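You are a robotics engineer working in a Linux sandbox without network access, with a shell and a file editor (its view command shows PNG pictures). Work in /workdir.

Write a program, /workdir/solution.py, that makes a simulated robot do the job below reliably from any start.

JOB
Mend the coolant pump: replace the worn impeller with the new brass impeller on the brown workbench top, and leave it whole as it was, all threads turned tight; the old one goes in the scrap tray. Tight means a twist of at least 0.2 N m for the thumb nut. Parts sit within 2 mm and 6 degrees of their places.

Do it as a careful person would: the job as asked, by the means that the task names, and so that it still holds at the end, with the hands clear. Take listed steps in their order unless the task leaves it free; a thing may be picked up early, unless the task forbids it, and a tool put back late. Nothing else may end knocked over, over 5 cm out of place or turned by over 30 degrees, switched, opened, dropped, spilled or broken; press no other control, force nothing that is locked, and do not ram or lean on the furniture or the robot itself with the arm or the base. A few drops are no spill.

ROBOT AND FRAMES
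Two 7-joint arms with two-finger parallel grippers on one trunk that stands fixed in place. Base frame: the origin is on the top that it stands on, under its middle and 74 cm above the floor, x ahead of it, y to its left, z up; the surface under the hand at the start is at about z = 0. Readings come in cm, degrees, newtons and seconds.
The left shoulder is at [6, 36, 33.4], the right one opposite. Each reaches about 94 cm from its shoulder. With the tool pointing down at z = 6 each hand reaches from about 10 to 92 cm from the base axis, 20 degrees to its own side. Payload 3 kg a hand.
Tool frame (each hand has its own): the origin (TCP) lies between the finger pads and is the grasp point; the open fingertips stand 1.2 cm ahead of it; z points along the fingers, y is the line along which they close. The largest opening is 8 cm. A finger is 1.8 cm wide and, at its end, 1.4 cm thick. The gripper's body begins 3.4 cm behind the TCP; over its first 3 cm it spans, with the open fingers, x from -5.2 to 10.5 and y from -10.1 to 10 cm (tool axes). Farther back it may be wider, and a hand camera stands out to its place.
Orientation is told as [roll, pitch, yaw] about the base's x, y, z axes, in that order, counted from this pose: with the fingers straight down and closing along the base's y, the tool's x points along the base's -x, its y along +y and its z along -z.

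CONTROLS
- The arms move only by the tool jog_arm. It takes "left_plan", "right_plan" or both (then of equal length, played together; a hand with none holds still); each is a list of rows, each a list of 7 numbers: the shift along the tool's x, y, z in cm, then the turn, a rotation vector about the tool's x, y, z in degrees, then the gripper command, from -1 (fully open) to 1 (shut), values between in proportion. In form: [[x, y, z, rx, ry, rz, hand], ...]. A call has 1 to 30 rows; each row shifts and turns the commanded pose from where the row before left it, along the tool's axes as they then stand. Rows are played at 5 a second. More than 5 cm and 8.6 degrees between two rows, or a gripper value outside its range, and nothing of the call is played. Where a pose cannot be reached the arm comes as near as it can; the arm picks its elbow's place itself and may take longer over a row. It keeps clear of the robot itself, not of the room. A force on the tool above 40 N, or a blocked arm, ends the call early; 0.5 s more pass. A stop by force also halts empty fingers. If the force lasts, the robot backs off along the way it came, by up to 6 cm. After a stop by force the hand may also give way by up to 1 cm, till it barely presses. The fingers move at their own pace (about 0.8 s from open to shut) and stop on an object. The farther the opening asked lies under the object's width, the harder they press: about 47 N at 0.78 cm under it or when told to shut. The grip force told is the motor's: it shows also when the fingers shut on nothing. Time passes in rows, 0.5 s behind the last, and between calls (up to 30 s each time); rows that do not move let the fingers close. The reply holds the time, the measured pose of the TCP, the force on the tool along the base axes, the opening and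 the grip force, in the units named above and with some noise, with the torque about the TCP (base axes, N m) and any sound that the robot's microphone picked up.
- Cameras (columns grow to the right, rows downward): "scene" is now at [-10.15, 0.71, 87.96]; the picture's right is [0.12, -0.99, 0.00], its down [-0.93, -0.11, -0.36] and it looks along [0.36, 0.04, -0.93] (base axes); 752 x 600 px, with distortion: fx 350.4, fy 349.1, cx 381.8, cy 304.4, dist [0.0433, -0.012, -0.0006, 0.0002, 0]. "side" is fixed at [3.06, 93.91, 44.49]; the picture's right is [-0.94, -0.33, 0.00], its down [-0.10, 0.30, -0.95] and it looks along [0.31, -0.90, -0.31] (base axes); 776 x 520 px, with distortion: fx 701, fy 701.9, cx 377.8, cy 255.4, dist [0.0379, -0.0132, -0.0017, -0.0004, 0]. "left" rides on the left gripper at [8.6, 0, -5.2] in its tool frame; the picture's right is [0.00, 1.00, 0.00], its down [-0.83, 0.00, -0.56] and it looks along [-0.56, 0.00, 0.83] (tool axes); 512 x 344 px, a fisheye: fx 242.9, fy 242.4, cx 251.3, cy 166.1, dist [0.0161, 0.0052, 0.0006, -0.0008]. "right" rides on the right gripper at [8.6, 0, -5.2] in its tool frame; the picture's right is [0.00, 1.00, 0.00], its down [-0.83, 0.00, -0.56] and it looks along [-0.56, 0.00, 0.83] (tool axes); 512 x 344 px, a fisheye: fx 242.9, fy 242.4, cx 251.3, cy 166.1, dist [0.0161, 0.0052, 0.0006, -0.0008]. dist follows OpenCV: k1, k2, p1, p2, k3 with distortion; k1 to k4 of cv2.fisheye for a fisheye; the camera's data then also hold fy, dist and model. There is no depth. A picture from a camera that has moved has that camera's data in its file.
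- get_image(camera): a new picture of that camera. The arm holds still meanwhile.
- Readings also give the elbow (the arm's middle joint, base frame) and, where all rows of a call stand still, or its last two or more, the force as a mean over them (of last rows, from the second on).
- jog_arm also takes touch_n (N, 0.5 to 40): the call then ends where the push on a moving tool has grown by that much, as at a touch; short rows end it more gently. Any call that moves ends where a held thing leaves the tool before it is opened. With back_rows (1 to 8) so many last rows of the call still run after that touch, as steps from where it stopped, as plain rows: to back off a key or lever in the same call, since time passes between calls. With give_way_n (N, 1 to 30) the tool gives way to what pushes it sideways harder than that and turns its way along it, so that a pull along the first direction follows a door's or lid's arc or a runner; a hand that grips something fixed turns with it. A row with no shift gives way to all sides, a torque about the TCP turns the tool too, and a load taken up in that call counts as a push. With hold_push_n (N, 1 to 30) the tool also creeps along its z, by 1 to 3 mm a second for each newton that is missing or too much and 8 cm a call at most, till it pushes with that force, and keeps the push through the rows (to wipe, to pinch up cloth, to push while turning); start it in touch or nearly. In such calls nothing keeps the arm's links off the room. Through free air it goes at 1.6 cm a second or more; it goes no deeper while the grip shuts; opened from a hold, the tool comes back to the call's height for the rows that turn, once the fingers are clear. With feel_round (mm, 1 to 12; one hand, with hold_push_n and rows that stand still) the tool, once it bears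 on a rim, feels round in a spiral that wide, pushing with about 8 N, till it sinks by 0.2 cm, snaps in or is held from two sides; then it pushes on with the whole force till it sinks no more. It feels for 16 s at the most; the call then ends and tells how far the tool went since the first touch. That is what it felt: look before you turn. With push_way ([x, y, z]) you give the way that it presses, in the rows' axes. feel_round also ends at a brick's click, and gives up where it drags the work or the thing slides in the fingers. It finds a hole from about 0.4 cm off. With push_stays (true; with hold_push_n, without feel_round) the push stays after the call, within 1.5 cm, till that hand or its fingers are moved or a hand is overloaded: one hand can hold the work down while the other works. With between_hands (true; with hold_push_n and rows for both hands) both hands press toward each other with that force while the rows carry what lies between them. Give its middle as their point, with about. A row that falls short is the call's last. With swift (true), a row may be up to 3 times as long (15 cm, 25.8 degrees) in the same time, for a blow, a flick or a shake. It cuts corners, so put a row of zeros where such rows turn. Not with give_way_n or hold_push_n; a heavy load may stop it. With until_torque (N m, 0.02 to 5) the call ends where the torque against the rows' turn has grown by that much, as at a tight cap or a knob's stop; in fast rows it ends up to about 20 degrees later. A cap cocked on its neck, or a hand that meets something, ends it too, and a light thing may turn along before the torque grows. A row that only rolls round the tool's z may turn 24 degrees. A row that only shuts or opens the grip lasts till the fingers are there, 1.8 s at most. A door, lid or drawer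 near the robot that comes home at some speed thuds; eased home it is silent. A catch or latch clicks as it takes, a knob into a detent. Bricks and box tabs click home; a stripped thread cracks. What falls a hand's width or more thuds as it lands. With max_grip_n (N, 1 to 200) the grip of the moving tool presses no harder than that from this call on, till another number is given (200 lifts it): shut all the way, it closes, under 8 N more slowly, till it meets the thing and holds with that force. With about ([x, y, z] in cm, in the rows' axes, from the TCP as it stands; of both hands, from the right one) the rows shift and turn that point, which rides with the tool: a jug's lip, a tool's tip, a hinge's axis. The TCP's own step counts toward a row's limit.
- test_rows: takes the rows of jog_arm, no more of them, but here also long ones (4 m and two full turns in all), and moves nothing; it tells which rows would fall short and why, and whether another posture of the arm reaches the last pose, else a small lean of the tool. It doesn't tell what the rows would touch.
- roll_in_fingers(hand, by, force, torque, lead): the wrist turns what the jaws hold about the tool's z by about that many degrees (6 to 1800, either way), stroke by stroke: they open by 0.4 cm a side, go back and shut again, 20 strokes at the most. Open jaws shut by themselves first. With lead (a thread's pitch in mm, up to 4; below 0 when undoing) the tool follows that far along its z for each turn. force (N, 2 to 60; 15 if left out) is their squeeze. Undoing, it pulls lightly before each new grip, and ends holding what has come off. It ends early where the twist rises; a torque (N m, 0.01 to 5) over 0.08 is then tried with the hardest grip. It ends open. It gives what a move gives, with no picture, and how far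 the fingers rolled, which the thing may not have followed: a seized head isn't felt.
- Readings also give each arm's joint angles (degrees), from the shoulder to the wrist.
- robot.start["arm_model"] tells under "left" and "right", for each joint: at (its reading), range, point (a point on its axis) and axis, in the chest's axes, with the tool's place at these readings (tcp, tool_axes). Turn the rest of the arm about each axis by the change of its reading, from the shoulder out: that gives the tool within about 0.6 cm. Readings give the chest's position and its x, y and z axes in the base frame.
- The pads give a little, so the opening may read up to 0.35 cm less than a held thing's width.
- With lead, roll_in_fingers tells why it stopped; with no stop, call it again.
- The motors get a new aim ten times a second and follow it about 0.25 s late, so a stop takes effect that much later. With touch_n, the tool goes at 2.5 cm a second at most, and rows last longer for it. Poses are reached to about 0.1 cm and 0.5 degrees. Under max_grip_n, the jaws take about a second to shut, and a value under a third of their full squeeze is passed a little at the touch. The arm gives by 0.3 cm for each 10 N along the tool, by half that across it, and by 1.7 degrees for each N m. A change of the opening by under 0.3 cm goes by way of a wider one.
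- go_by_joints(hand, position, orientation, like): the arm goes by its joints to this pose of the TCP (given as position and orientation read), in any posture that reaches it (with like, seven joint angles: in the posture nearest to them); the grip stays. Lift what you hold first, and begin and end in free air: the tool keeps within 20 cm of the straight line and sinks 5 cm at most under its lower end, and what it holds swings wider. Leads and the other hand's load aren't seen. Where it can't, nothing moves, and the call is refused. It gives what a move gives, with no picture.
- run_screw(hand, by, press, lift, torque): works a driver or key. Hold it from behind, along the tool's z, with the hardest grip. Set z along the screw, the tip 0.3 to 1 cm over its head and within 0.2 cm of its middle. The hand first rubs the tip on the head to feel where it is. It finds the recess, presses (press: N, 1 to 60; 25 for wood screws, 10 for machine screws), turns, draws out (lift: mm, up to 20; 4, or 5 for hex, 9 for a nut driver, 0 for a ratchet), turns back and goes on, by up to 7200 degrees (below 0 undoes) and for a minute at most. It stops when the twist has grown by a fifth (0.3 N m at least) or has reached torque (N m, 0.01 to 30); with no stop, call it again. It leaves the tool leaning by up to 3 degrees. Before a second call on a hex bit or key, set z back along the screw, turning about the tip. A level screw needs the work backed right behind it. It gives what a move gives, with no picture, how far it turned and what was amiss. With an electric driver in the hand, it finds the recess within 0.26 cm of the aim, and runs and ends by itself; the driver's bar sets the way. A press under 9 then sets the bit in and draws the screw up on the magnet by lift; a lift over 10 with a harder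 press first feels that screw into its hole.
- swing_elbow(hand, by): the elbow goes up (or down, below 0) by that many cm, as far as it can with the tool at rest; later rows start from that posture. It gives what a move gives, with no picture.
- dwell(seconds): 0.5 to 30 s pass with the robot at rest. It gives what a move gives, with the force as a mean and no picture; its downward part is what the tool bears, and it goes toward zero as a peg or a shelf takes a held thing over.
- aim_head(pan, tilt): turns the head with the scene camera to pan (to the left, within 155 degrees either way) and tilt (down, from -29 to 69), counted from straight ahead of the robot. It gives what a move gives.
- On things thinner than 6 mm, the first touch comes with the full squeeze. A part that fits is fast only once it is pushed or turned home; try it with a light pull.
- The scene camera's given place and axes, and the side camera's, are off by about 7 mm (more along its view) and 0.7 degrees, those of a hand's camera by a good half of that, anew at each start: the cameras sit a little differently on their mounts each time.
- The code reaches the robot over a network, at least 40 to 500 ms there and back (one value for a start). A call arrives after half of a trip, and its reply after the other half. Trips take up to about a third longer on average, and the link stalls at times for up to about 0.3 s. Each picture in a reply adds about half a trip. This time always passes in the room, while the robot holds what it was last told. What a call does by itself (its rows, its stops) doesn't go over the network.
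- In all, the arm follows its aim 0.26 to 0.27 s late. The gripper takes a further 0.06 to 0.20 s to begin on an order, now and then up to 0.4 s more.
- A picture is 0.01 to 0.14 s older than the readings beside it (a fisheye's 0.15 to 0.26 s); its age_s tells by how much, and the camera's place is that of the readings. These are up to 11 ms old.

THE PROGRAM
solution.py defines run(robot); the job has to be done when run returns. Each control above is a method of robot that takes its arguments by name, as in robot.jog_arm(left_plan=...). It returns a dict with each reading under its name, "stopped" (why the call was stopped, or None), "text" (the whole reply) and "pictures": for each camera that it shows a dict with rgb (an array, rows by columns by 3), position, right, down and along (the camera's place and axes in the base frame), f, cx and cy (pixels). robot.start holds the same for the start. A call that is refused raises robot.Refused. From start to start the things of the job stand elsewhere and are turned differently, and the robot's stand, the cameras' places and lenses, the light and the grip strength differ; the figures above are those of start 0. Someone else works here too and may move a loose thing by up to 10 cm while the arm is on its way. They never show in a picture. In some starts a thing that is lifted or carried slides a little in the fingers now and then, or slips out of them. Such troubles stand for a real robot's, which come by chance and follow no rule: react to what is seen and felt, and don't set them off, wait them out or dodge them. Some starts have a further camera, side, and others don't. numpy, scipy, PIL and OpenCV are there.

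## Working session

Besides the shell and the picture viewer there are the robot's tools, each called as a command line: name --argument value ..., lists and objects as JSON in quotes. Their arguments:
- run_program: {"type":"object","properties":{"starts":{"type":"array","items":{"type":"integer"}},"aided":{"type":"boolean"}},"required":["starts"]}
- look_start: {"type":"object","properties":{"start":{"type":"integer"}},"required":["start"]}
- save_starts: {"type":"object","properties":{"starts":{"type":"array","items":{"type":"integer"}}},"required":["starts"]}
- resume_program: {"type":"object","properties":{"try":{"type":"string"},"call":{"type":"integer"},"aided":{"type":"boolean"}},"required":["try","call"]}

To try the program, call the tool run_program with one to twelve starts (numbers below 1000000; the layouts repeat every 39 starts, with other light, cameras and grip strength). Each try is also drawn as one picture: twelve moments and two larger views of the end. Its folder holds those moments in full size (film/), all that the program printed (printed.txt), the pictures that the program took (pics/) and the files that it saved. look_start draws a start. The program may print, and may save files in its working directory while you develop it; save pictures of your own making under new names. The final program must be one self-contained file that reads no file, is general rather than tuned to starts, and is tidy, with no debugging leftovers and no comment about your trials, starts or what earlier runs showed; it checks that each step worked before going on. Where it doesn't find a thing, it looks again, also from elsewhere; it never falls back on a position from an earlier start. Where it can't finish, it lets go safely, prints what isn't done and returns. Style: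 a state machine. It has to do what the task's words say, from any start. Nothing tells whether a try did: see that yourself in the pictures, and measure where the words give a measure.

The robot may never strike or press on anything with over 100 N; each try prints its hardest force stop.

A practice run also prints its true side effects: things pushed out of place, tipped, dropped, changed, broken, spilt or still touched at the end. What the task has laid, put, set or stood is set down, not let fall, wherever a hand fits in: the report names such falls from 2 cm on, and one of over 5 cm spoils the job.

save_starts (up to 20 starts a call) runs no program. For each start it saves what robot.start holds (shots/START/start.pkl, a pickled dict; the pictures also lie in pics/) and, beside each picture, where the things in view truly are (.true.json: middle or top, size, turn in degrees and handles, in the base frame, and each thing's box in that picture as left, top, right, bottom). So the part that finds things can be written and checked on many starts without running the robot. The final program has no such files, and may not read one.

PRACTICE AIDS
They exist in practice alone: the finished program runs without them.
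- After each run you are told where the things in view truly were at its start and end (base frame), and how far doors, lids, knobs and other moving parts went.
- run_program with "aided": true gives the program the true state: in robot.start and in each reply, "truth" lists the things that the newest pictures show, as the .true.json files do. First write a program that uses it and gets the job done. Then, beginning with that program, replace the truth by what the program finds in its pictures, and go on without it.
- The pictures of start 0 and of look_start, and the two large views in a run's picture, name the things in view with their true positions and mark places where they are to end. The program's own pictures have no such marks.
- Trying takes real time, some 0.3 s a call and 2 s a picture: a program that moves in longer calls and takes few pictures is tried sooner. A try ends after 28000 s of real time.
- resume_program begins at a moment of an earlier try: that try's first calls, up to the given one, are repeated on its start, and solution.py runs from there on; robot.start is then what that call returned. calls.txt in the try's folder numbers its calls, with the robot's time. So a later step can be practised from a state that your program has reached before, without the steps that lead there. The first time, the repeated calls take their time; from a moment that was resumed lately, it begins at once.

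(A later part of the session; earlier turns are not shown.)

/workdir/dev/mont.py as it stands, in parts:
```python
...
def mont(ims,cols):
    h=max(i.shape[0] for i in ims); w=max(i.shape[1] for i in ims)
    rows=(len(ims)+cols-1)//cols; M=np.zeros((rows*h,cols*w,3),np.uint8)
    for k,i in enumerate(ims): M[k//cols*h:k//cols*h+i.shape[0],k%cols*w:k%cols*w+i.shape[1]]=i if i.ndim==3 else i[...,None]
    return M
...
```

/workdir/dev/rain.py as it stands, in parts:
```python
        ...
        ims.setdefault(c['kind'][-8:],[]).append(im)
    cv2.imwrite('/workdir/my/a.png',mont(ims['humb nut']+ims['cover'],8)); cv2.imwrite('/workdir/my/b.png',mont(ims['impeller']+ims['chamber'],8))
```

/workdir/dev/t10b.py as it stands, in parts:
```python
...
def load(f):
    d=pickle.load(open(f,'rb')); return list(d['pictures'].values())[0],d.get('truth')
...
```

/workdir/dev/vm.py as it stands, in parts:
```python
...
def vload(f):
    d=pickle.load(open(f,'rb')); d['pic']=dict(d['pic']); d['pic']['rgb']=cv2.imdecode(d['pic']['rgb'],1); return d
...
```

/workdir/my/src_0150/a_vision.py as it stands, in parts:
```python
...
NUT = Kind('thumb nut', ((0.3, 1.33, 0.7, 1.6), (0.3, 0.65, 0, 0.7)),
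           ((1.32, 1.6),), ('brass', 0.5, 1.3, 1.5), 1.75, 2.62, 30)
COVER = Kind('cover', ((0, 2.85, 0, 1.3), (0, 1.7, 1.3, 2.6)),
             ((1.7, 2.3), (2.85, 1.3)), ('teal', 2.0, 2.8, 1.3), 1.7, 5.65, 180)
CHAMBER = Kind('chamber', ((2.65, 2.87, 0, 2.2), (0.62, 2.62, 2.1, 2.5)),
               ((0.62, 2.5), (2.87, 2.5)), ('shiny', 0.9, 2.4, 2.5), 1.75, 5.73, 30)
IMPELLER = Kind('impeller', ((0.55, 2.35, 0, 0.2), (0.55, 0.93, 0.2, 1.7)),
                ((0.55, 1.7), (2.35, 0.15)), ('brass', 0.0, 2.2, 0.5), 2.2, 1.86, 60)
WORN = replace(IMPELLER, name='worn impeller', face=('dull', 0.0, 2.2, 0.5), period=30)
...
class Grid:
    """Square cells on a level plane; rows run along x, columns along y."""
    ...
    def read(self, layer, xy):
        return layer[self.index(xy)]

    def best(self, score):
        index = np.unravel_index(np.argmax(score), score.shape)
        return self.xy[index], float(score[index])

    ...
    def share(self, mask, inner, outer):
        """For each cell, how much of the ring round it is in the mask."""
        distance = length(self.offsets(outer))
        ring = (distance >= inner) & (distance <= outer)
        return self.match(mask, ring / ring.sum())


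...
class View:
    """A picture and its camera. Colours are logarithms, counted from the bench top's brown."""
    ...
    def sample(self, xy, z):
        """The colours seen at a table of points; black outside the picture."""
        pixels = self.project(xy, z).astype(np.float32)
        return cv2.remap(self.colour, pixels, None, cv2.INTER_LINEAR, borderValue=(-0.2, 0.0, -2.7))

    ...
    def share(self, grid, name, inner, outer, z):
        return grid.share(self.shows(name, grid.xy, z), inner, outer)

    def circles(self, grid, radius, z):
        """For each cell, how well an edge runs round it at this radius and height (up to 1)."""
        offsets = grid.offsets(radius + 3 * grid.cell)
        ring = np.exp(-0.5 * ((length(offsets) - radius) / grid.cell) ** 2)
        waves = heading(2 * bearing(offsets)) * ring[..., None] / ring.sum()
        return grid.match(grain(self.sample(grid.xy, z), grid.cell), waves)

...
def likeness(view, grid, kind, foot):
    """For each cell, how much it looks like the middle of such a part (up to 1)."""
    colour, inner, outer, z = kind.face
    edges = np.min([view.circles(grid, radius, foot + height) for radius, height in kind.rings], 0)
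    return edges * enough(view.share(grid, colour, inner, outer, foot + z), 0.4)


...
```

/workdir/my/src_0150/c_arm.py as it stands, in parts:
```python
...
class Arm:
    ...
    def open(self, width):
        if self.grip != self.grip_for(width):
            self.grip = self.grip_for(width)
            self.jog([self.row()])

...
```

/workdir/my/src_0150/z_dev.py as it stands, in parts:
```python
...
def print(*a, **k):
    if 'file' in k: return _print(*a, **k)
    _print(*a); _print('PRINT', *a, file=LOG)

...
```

```bash
cd /workdir; grep -n "==" runs/031_start4/log.txt | tail -14; tail -70 runs/031_start4/log.txt | cut -c1-220
```

```text
570:== PICK worn impeller call 493 t 952.3 cpu 5
578:== SEARCH worn impeller call 499 t 960.7 cpu 5
585:== PICK worn impeller call 504 t 969.0 cpu 5
593:== SEARCH worn impeller call 510 t 977.4 cpu 6
600:== PICK worn impeller call 515 t 985.7 cpu 6
608:== SEARCH worn impeller call 521 t 994.1 cpu 6
615:== PICK worn impeller call 526 t 1002.4 cpu 6
623:== SEARCH worn impeller call 532 t 1011.0 cpu 6
630:== PICK worn impeller call 537 t 1019.3 cpu 6
638:== SEARCH worn impeller call 543 t 1027.8 cpu 6
645:== PICK worn impeller call 548 t 1036.1 cpu 6
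653:== SEARCH worn impeller call 554 t 1044.5 cpu 6
660:== PICK worn impeller call 559 t 1052.8 cpu 6
661:== GIVE_UP worn impeller call 559 t 1052.8 cpu 6
  511 test 7 None
  512 t984.2 jog_30  [17.26, 6.93, 29.98] [0.1, -0.3, -159.6] F [0.9, 0.1, 0.0] Tz -0.01 gap 8.01 0.0 el [6, -36, 66]  
  513 t984.9 jog_1  [17.23, 6.91, 30.07] [0.1, -0.3, -158.3] F [-0.1, 0.4, 0.0] Tz 0.01 gap 8.01 0.0 el [6, -36, 66]  
  514 t985.7 jog_1  [17.23, 6.9, 30.06] [0.1, -0.3, -158.4] F [-0.04, -0.26, -0.12] Tz -0.03 gap 8.01 0.1 el [6, -37, 66]  
  515 image right
SEEN 515 worn impeller 30.0 True err [ 0.26 -0.01] yaw -5.1 true [17.0, 6.9, 0.9] 0
== PICK worn impeller call 515 t 985.7 cpu 6
  516 test 7 None
  517 test 7 None
  518 t992.6 jog_30  [17.19, 6.95, 13.6] [0.0, -0.2, -13.4] F [0.6, 0.4, -0.6] Tz 0.03 gap 8.01 0.0 el [9, -26, 64]  
  519 t993.4 jog_1  [17.2, 6.96, 13.49] [0.0, -0.2, -14.8] F [1.2, -0.1, 0.4] Tz 0.03 gap 8.01 0.1 el [9, -26, 64]  
  520 t994.1 jog_1  [17.2, 6.96, 13.49] [0.0, -0.2, -14.8] F [-0.36, 0.25, -0.04] Tz -0.02 gap 8.01 0.0 el [9, -26, 64]  
  521 image right
SEEN 521 worn impeller 13.5 False err None yaw -5.1 true [17.0, 6.9, 0.9] 0
== SEARCH worn impeller call 521 t 994.1 cpu 6
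  522 test 7 None
  523 t1000.9 jog_30  [17.26, 6.87, 29.94] [-0.3, -0.2, -159.5] F [0.2, 0.5, 0.2] Tz 0.03 gap 8.01 0.1 el [6, -37, 66]  
  524 t1001.6 jog_1  [17.26, 6.86, 30.07] [-0.3, -0.2, -158.3] F [-0.1, 0.6, 0.3] Tz 0.0 gap 8.01 0.0 el [6, -37, 66]  
  525 t1002.4 jog_1  [17.27, 6.86, 30.07] [-0.3, -0.2, -158.3] F [-0.33, 0.27, 0.22] Tz 0.0 gap 8.01 0.0 el [6, -37, 66]  
  526 image right
SEEN 526 worn impeller 30.0 True err [ 0.24 -0.03] yaw -5.1 true [17.0, 6.9, 0.9] 0
== PICK worn impeller call 526 t 1002.4 cpu 6
  527 test 7 None
  528 test 7 None
  529 t1009.4 jog_30  [17.3, 6.9, 13.58] [0.0, -0.2, -13.3] F [0.5, 0.2, -0.2] Tz 0.0 gap 8.01 0.1 el [9, -26, 65]  
  530 t1010.2 jog_1  [17.3, 6.91, 13.48] [0.0, -0.2, -14.8] F [0.1, 0.7, 0.7] Tz 0.02 gap 8.01 0.1 el [9, -26, 64]  
  531 t1011.0 jog_1  [17.3, 6.91, 13.48] [0.0, -0.2, -14.8] F [0.09, 0.1, 0.13] Tz 0.0 gap 8.01 0.0 el [9, -26, 64]  
  532 image right
SEEN 532 worn impeller 13.5 False err None yaw -5.1 true [17.0, 6.9, 0.9] 0
== SEARCH worn impeller call 532 t 1011.0 cpu 6
  533 test 7 None
  534 t1017.8 jog_30  [17.3, 6.92, 29.98] [-0.2, -0.1, -159.7] F [1.2, -0.5, -0.5] Tz 0.0 gap 8.01 0.0 el [5, -36, 66]  
  535 t1018.6 jog_1  [17.28, 6.93, 30.11] [-0.2, -0.1, -158.1] F [-0.5, -0.1, -0.5] Tz 0.01 gap 8.01 0.1 el [5, -36, 66]  
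  536 t1019.3 jog_1  [17.29, 6.92, 30.1] [-0.2, -0.1, -158.1] F [-0.05, -0.2, -0.07] Tz 0.0 gap 8.01 0.2 el [5, -36, 66]  
  537 image right
SEEN 537 worn impeller 30.0 True err [ 0.22 -0.03] yaw -5.1 true [17.0, 6.9, 0.9] 0
== PICK worn impeller call 537 t 1019.3 cpu 6
  538 test 7 None
  539 test 7 None
  540 t1026.2 jog_30  [17.4, 6.9, 13.51] [-0.2, -0.2, -13.8] F [0.4, 0.6, 0.4] Tz 0.04 gap 8.01 0.2 el [10, -27, 64]  
  541 t1027.0 jog_1  [17.38, 6.92, 13.41] [-0.2, -0.2, -15.1] F [0.0, 0.5, -1.1] Tz -0.01 gap 8.01 0.0 el [9, -26, 64]  
  542 t1027.8 jog_1  [17.39, 6.93, 13.42] [-0.2, -0.2, -15.0] F [-0.22, -0.2, -0.04] Tz -0.02 gap 8.01 0.0 el [9, -26, 64]  
  543 image right
SEEN 543 worn impeller 13.5 False err None yaw -5.1 true [17.0, 6.9, 0.9] 0
== SEARCH worn impeller call 543 t 1027.8 cpu 6
  544 test 7 None
  545 t1034.5 jog_30  [17.25, 6.84, 29.99] [-0.2, 0.1, -159.6] F [1.0, 0.1, 0.1] Tz 0.02 gap 8.01 0.0 el [6, -37, 66]  
  546 t1035.3 jog_1  [17.24, 6.83, 30.11] [-0.2, 0.1, -158.4] F [0.4, -0.5, -0.2] Tz 0.02 gap 8.01 0.0 el [5, -36, 66]  
  547 t1036.1 jog_1  [17.25, 6.82, 30.11] [-0.2, 0.1, -158.4] F [-0.11, -0.13, 0.03] Tz 0.01 gap 8.01 0.1 el [5, -36, 66]  
  548 image right
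SEEN 548 worn impeller 30.0 True err [ 0.21 -0.  ] yaw -5.1 true [17.0, 6.9, 0.9] 0
== PICK worn impeller call 548 t 1036.1 cpu 6
  549 test 7 None
  550 test 7 None
  551 t1043.0 jog_30  [17.23, 6.82, 13.58] [-0.2, -0.2, -13.7] F [-0.4, 0.3, -1.1] Tz 0.02 gap 8.01 0.1 el [9, -26, 65]  
  552 t1043.7 jog_1  [17.24, 6.78, 13.48] [-0.3, -0.2, -15.1] F [-0.1, 0.5, -0.3] Tz -0.01 gap 8.01 0.1 el [10, -27, 64]  
  553 t1044.5 jog_1  [17.24, 6.78, 13.49] [-0.2, -0.2, -15.1] F [0.01, 0.04, 0.1] Tz 0.0 gap 8.01 0.0 el [10, -27, 64]  
  554 image right
SEEN 554 worn impeller 13.5 False err None yaw -5.1 true [17.0, 6.9, 0.9] 0
== SEARCH worn impeller call 554 t 1044.5 cpu 6
  555 test 7 None
  556 t1051.3 jog_30  [17.26, 6.86, 29.96] [-0.2, -0.1, -159.4] F [-0.6, 0.4, -0.3] Tz 0.02 gap 8.01 0.1 el [5, -36, 66]  
  557 t1052.0 jog_1  [17.27, 6.86, 30.05] [-0.2, -0.1, -158.4] F [0.5, 0.0, 0.0] Tz 0.01 gap 8.01 0.0 el [5, -36, 66]  
  558 t1052.8 jog_1  [17.27, 6.86, 30.06] [-0.2, -0.1, -158.4] F [-0.23, -0.23, -0.04] Tz 0.03 gap 8.01 0.0 el [5, -36, 66]  
  559 image right
SEEN 559 worn impeller 30.0 True err [ 0.25 -0.02] yaw -5.1 true [17.0, 6.9, 0.9] 0
== PICK worn impeller call 559 t 1052.8 cpu 6
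== GIVE_UP worn impeller call 559 t 1052.8 cpu 6
PRINT Not done: the worn impeller is not in the scrap tray
  560 t1053.8 jog_1  [17.27, 6.86, 30.06] [-0.2, -0.1, -158.4] F [-0.19, -0.06, -0.14] Tz 0.04 gap 8.01 0.1 el [5, -36, 66]  
```

```bash
cd /workdir; grep -n "==\|PRINT\|SEEN" runs/031_start29/log.txt | cut -c1-200 | tail -75
```

```text
201:== INSPECT impeller call 183 t 370.7 cpu 2
206:== LIFT_OFF impeller call 187 t 375.1 cpu 2
214:== PARK impeller call 194 t 386.1 cpu 2
224:SEEN 203 impeller 13.5 True err [ 0.1  -0.16] yaw -3.1 true [36.0, -2.1, 0.9] 0
225:== LIFT_OFF chamber call 203 t 402.2 cpu 3
233:== PARK chamber call 210 t 417.7 cpu 3
243:SEEN 219 chamber 13.5 True err [-0.02  0.04] yaw -4.3 true [35.0, -11.1, 1.3] 0
244:== INSPECT impeller call 219 t 433.9 cpu 3
249:== LIFT_OFF worn impeller call 223 t 438.8 cpu 3
259:== SCRAP worn impeller call 232 t 453.4 cpu 3
260:== PARK worn impeller call 232 t 453.4 cpu 3
270:SEEN 241 worn impeller 13.5 True err [ 0.16 -0.06] yaw -5.1 true [34.9, -18.9, 0.9] 0
271:== PICK impeller call 241 t 470.1 cpu 3
277:SEEN 246 impeller 13.5 True err [-0.02  0.11] yaw -0.5 true [16.0, -8.8, 0.9] 0
278:== PICK impeller call 246 t 478.5 cpu 3
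284:SEEN 251 impeller 13.5 True err [0.01 0.21] yaw 5.8 true [16.0, -8.8, 0.9] 0
291:== FIT impeller call 257 t 492.0 cpu 3
302:PRINT fit: the impeller stays 0.5 cm above its seat
303:== PARK impeller call 267 t 521.0 cpu 3
313:SEEN 276 impeller 13.5 True err [ 0.04 -0.11] yaw 1.1 true [21.9, 5.1, 0.9] 0
314:== PICK impeller call 276 t 536.3 cpu 3
320:SEEN 281 impeller 13.5 True err [-0.02 -0.07] yaw -2.1 true [21.9, 5.1, 0.9] 0
326:== FIT impeller call 286 t 547.9 cpu 3
338:== PICK chamber call 297 t 570.5 cpu 3
344:SEEN 302 chamber 13.5 True err [-0.02 -0.  ] yaw -4.3 true [35.0, -11.1, 1.3] 0
351:== FIT chamber call 308 t 587.8 cpu 3
359:== PICK impeller call 315 t 603.9 cpu 3
365:SEEN 320 impeller 13.5 True err [ 0.07 -0.07] yaw 0.5 true [36.0, -2.1, 0.9] 0
373:== FIT impeller call 327 t 621.0 cpu 4
384:== PICK chamber call 337 t 642.6 cpu 4
390:SEEN 342 chamber 13.5 True err [-0.    0.07] yaw -5.3 true [26.0, -1.0, 1.3] 0
399:== FIT chamber call 350 t 661.2 cpu 4
408:== PICK cover call 358 t 676.4 cpu 4
414:SEEN 363 cover 13.5 True err [0.09 0.04] yaw -0.7 true [26.0, -9.9, 1.3] 0
422:== FIT cover call 370 t 693.4 cpu 4
429:== PICK thumb nut call 376 t 705.6 cpu 4
435:SEEN 381 thumb nut 13.5 True err [-0.06  0.04] yaw -7.2 true [17.1, -0.1, 0.8] 0
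443:== FIT thumb nut call 388 t 723.0 cpu 4
450:== RUN_DOWN thumb nut call 394 t 734.9 cpu 4
496:== PICK thumb nut call 439 t 845.1 cpu 4
502:SEEN 444 thumb nut 13.5 True err [-0.09  0.31] yaw 1.0 true [14.9, -12.4, 0.8] 180
509:== FIT thumb nut call 450 t 860.9 cpu 4
516:PRINT fit: the thumb nut stays 0.6 cm above its seat
517:== PARK thumb nut call 456 t 871.0 cpu 4
527:SEEN 465 thumb nut 13.5 True err [-0.01  0.21] yaw 1.8 true [26.1, -12.3, 0.8] 180
528:== PICK thumb nut call 465 t 885.1 cpu 4
534:SEEN 470 thumb nut 13.5 True err [0.   0.24] yaw 1.8 true [26.1, -12.3, 0.8] 180
542:== FIT thumb nut call 477 t 898.8 cpu 4
549:PRINT fit: the thumb nut stays 0.6 cm above its seat
550:== PARK thumb nut call 483 t 909.0 cpu 4
560:SEEN 492 thumb nut 13.5 True err [0.02 0.24] yaw 1.1 true [26.0, -12.3, 0.8] 180
561:== PICK thumb nut call 492 t 923.1 cpu 4
567:SEEN 497 thumb nut 13.5 True err [0.03 0.27] yaw 1.1 true [26.0, -12.3, 0.8] 180
575:== FIT thumb nut call 504 t 936.8 cpu 4
585:PRINT fit: the thumb nut stays 0.6 cm above its seat
586:== PARK thumb nut call 513 t 949.4 cpu 4
596:SEEN 522 thumb nut 13.5 True err [-0.03  0.32] yaw 0.7 true [26.0, -12.2, 0.8] 180
597:== PICK thumb nut call 522 t 963.2 cpu 4
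603:SEEN 527 thumb nut 13.5 True err [-0.05  0.25] yaw 0.7 true [26.0, -12.2, 0.8] 180
610:== FIT thumb nut call 533 t 976.0 cpu 5
617:PRINT fit: the thumb nut stays 0.6 cm above its seat
618:== PARK thumb nut call 539 t 986.0 cpu 5
628:SEEN 548 thumb nut 13.5 True err [-0.01  0.21] yaw 1.1 true [26.0, -12.2, 0.8] 180
629:== PICK thumb nut call 548 t 999.9 cpu 5
635:SEEN 553 thumb nut 13.5 True err [0.   0.23] yaw 1.1 true [26.0, -12.2, 0.8] 180
641:== FIT thumb nut call 558 t 1011.9 cpu 5
648:PRINT fit: the thumb nut stays 0.6 cm above its seat
649:== PARK thumb nut call 564 t 1022.0 cpu 5
659:SEEN 573 thumb nut 13.5 True err [0.02 0.2 ] yaw 0.7 true [26.0, -12.2, 0.8] 180
660:== PICK thumb nut call 573 t 1036.1 cpu 5
666:SEEN 578 thumb nut 13.5 True err [-0.    0.23] yaw 0.7 true [26.0, -12.2, 0.8] 180
672:== FIT thumb nut call 583 t 1048.1 cpu 5
673:== GIVE_UP thumb nut call 583 t 1048.1 cpu 5
674:PRINT Not done: the thumb nut is not on the pump; the worn impeller is not in the scrap tray; the thumb nuts are not done up
684:SEEN 592 thumb nut 13.5 True err [-0.05  0.25] yaw 0.7 true [26.0, -12.3, 0.8] 180
```

```bash
cd /workdir; cat dev/vm.py dev/crop.py; cat > dev/t20.py <<'E'
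from vm import *
from crop import crop
from a_vision import *
f='/workdir/runs/031_start4/v0521.pkl'
d=vload(f); v=View(d['pic'],d['mount'])
g=Grid((17,6.9),5,0.08)
for r,h in WORN.rings: print(r,g.best(v.circles(g,r,h)))
print(g.read(v.share(g,'dull',0,2.2,0.5),np.array([17,6.9])), g.best(likeness(v,g,WORN,0)))
print(np.median(v.sample(Grid((17,6.9),1.5,0.1).xy,0.3).reshape(-1,3),0))
cv2.imwrite('/workdir/my/a.png',cv2.resize(d['pic']['rgb'][...,::-1],None,fx=2,fy=2))
E
cd dev; python t20.py
```

```text
import sys,pickle,cv2,numpy as np
sys.path.insert(0,'/workdir/dev'); sys.path.insert(0,'/workdir/src')
from mont import mont
def vload(f):
    d=pickle.load(open(f,'rb')); d['pic']=dict(d['pic']); d['pic']['rgb']=cv2.imdecode(d['pic']['rgb'],1); return d
if __name__=='__main__':
    out,cols,sc=sys.argv[1],int(sys.argv[2]),float(sys.argv[3]); fs=sys.argv[4:]; crop=None
    if ',' in fs[0]: crop=[int(v) for v in fs[0].split(',')]; fs=fs[1:]
    ims=[]
    for f in fs:
        d=vload(f); i=d['pic']['rgb'][:,:,::-1].copy()
        if crop: i=i[crop[1]:crop[3],crop[0]:crop[2]]
        i=cv2.resize(i,None,fx=sc,fy=sc,interpolation=cv2.INTER_CUBIC)
        cv2.putText(i,'/'.join(f.split('/')[-2:])[:-4]+' '+d['state'],(4,14),0,0.45,(0,255,0),1); ims.append(i)
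    cv2.imwrite(out,mont(ims,cols))
import sys; from vm import *
from a_vision import *
def crop(f,xyz,half=4.5,n=300):
    d=vload(f); v=View(d['pic'],d['mount']); c=v.project(np.array(xyz[:2]),xyz[2]); r=243*half/length(np.array(xyz)-v.origin)
    M=np.array([[2*r/n,0,c[0]-r],[0,2*r/n,c[1]-r]]); i=cv2.warpAffine(d['pic']['rgb'][:,:,::-1],M,(n,n),flags=cv2.INTER_CUBIC|cv2.WARP_INVERSE_MAP)
    cv2.putText(i,'/'.join(f.split('/')[-2:])[:-4],(4,14),0,0.45,(0,255,0),1); return i
if __name__=='__main__':
    R='/workdir/runs/'
    L=[('024_start36/v0351',(45.7,-1.9,1.4),3),('024_start36/v0355',(45.7,-1.9,1.4),3),('024_start36/v0136',(17.9,-4.1,.8),3),('024_start6/v0331',(27.5,-20.2,9.3),3),('024_start2/v0305',(32.5,-11.6,1.6),8),
       ('022_start9/v0081',(8.5,-7.2,.9),4),('022_start9/v0085',(8.5,-7.2,.9),4),('024_start36/v0184',(38,-25.2,1.3),4.5),('024_start36/v0207',(31,1,.9),4),('024_start36/v0167',(37,-14.9,1.3),8)]
    cv2.imwrite('/workdir/my/a.png',mont([crop(R+f+'.pkl',p,h) for f,p,h in L],5))
0.55 (array([16.92,  7.06]), 0.8882648944854736)
2.35 (array([16.84,  7.3 ]), 0.2793043553829193)
0.619268 (array([16.84,  7.3 ]), 0.2793043553829193)
[ 0.08844497 -0.27497578 -0.6760076 ]
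```

View /workdir/my/a.png

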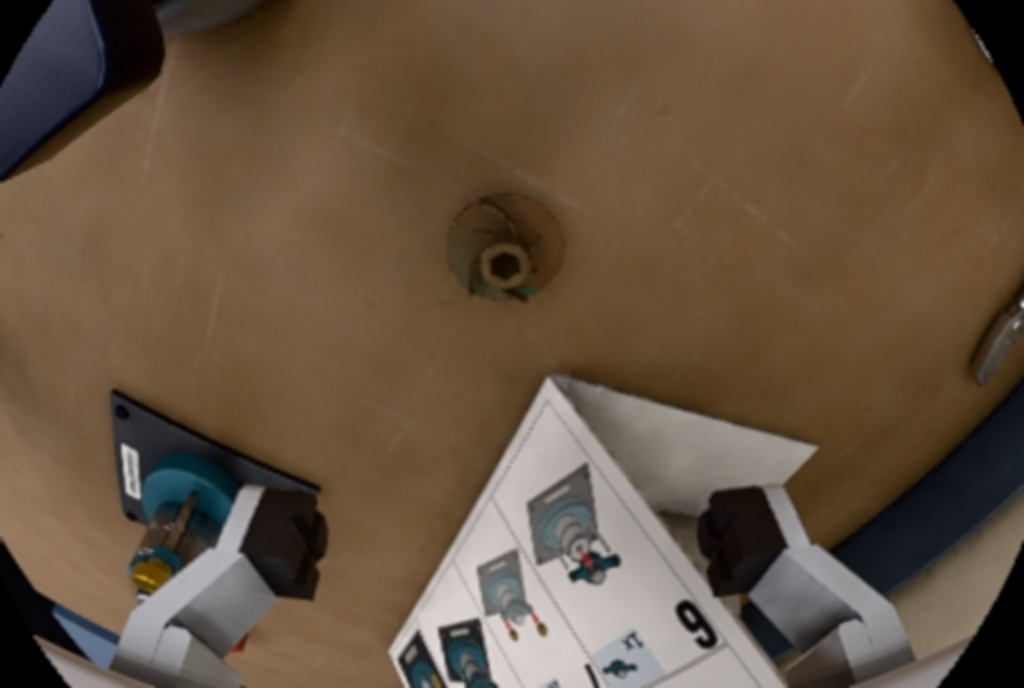

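```bash
cd /workdir; for d in runs/02[0-4]_* runs/027_* runs/031_*; do n=$(grep -c "STOP.*left the\|PRINT.*left the tool" $d/log.txt 2>/dev/null); [ "$n" != "0" ] && [ -n "$n" ] && echo -n "${d#runs/}:$(grep -c 'PRINT.*left the tool' $d/log.txt) "; done; echo
cat > dev/thaw.py <<'E'
import sys,pickle,io,zlib; sys.path.insert(0,'/workdir/src')
import d_job; from d_job import *
class U(pickle.Unpickler):
    def persistent_load(s, i):
        if i == 'spy': return None
        if i[0] == 'kind': return {k.name: k for k in (NUT, COVER, CHAMBER, IMPELLER, WORN)}[i[1]]
        if i[0] == 'enum': return getattr(d_job,i[1])[i[2]]
        return getattr(d_job,i[1])
def thaw(f): return U(io.BytesIO(zlib.decompress(pickle.load(open(f,'rb'))['job']))).load()
E
cat > dev/t21.py <<'E'
from thaw import *; import glob; from mont import mont
ims=[]
for r in ('031_start4','031_start21','031_start29','024_start1','024_start13','024_start38'):
    j=thaw(sorted(glob.glob(f'/workdir/runs/{r}/s0*.pkl'))[3]); b=j.bench
    im=np.full(b.blocked.shape+(3,),200,np.uint8); im[b.blocked]=(0,160,255); im[b.unknown]=(60,60,60); im[b.fixed]=(255,0,0)
    im=cv2.resize(im[::-1,::-1],None,fx=1.6,fy=1.6,interpolation=0); cv2.putText(im,r,(4,14),0,0.5,(0,255,0),1); ims.append(im)
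cv2.imwrite('/workdir/my/a.png',mont(ims,3))
i=cv2.imread('/workdir/start0/pics/000_side.png'); cv2.imwrite('/workdir/my/b.png',cv2.resize(i,None,fx=1.5,fy=1.5))
E
cd dev; python t21.py
```

```text
020_start38:1 022_start13:1 022_start15:1 022_start38:1 022_start9:2 023_start13:1 024_start13:1 024_start2:2 024_start36:1 024_start6:1 031_start29:1 Traceback (most recent call last):
  File "/workdir/dev/t21.py", line 5, in <module>
    im=np.full(b.blocked.shape+(3,),200,np.uint8); im[b.blocked]=(0,160,255); im[b.unknown]=(60,60,60); im[b.fixed]=(255,0,0)
               ^^^^^^^^^
AttributeError: 'NoneType' object has no attribute 'blocked'
```

View /workdir/my/a.png

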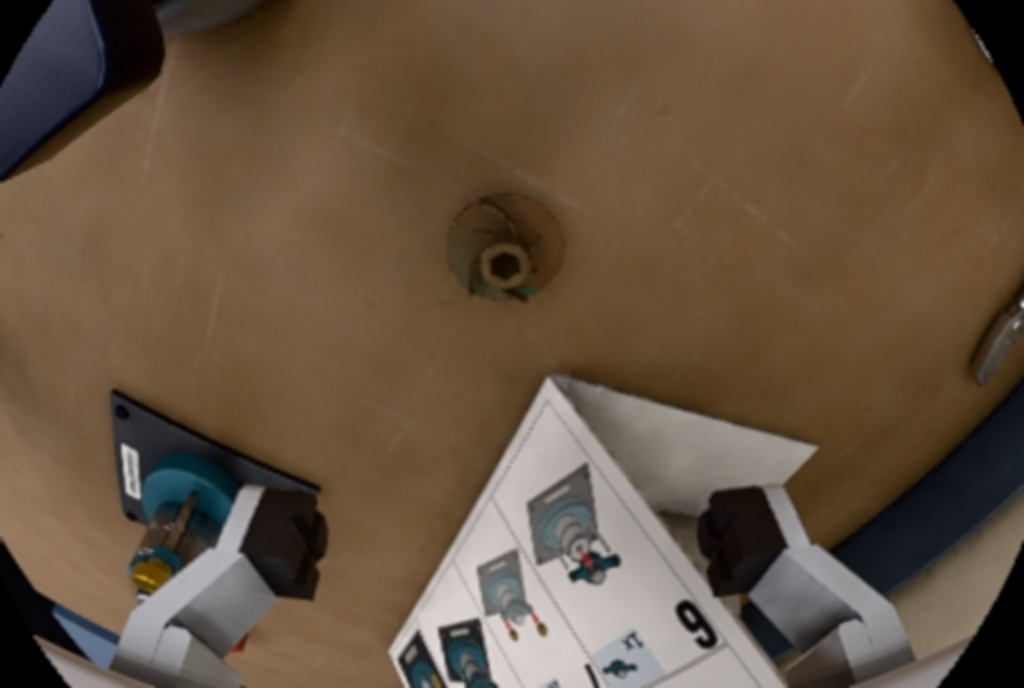

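View /workdir/my/b.png

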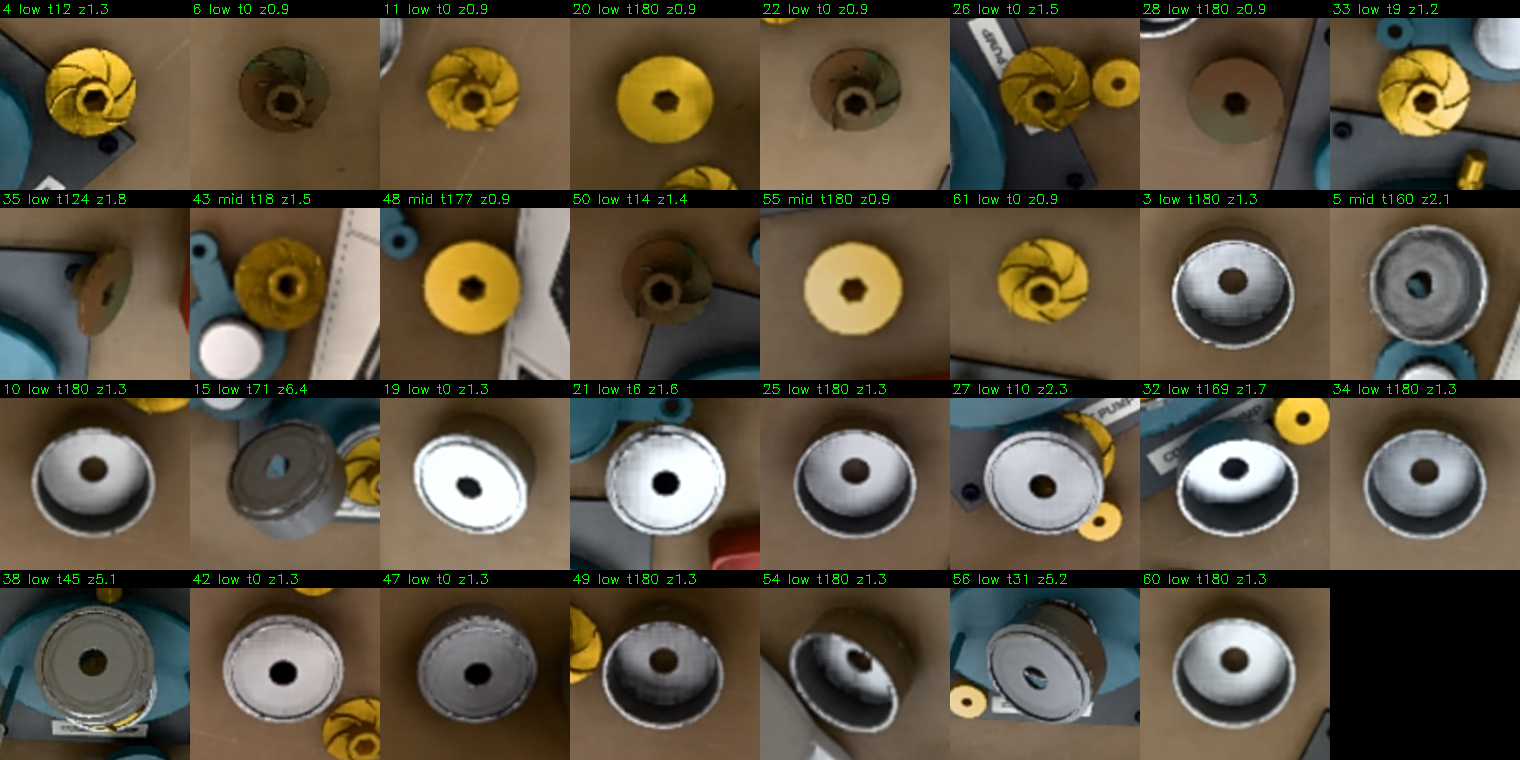

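```bash
cd /workdir/dev; sed -i 's/\[3\]); b=j.bench/[-1]); b=j.bench\n    if b is None: continue/' t21.py; python t21.py
```

```text
(no output)
```

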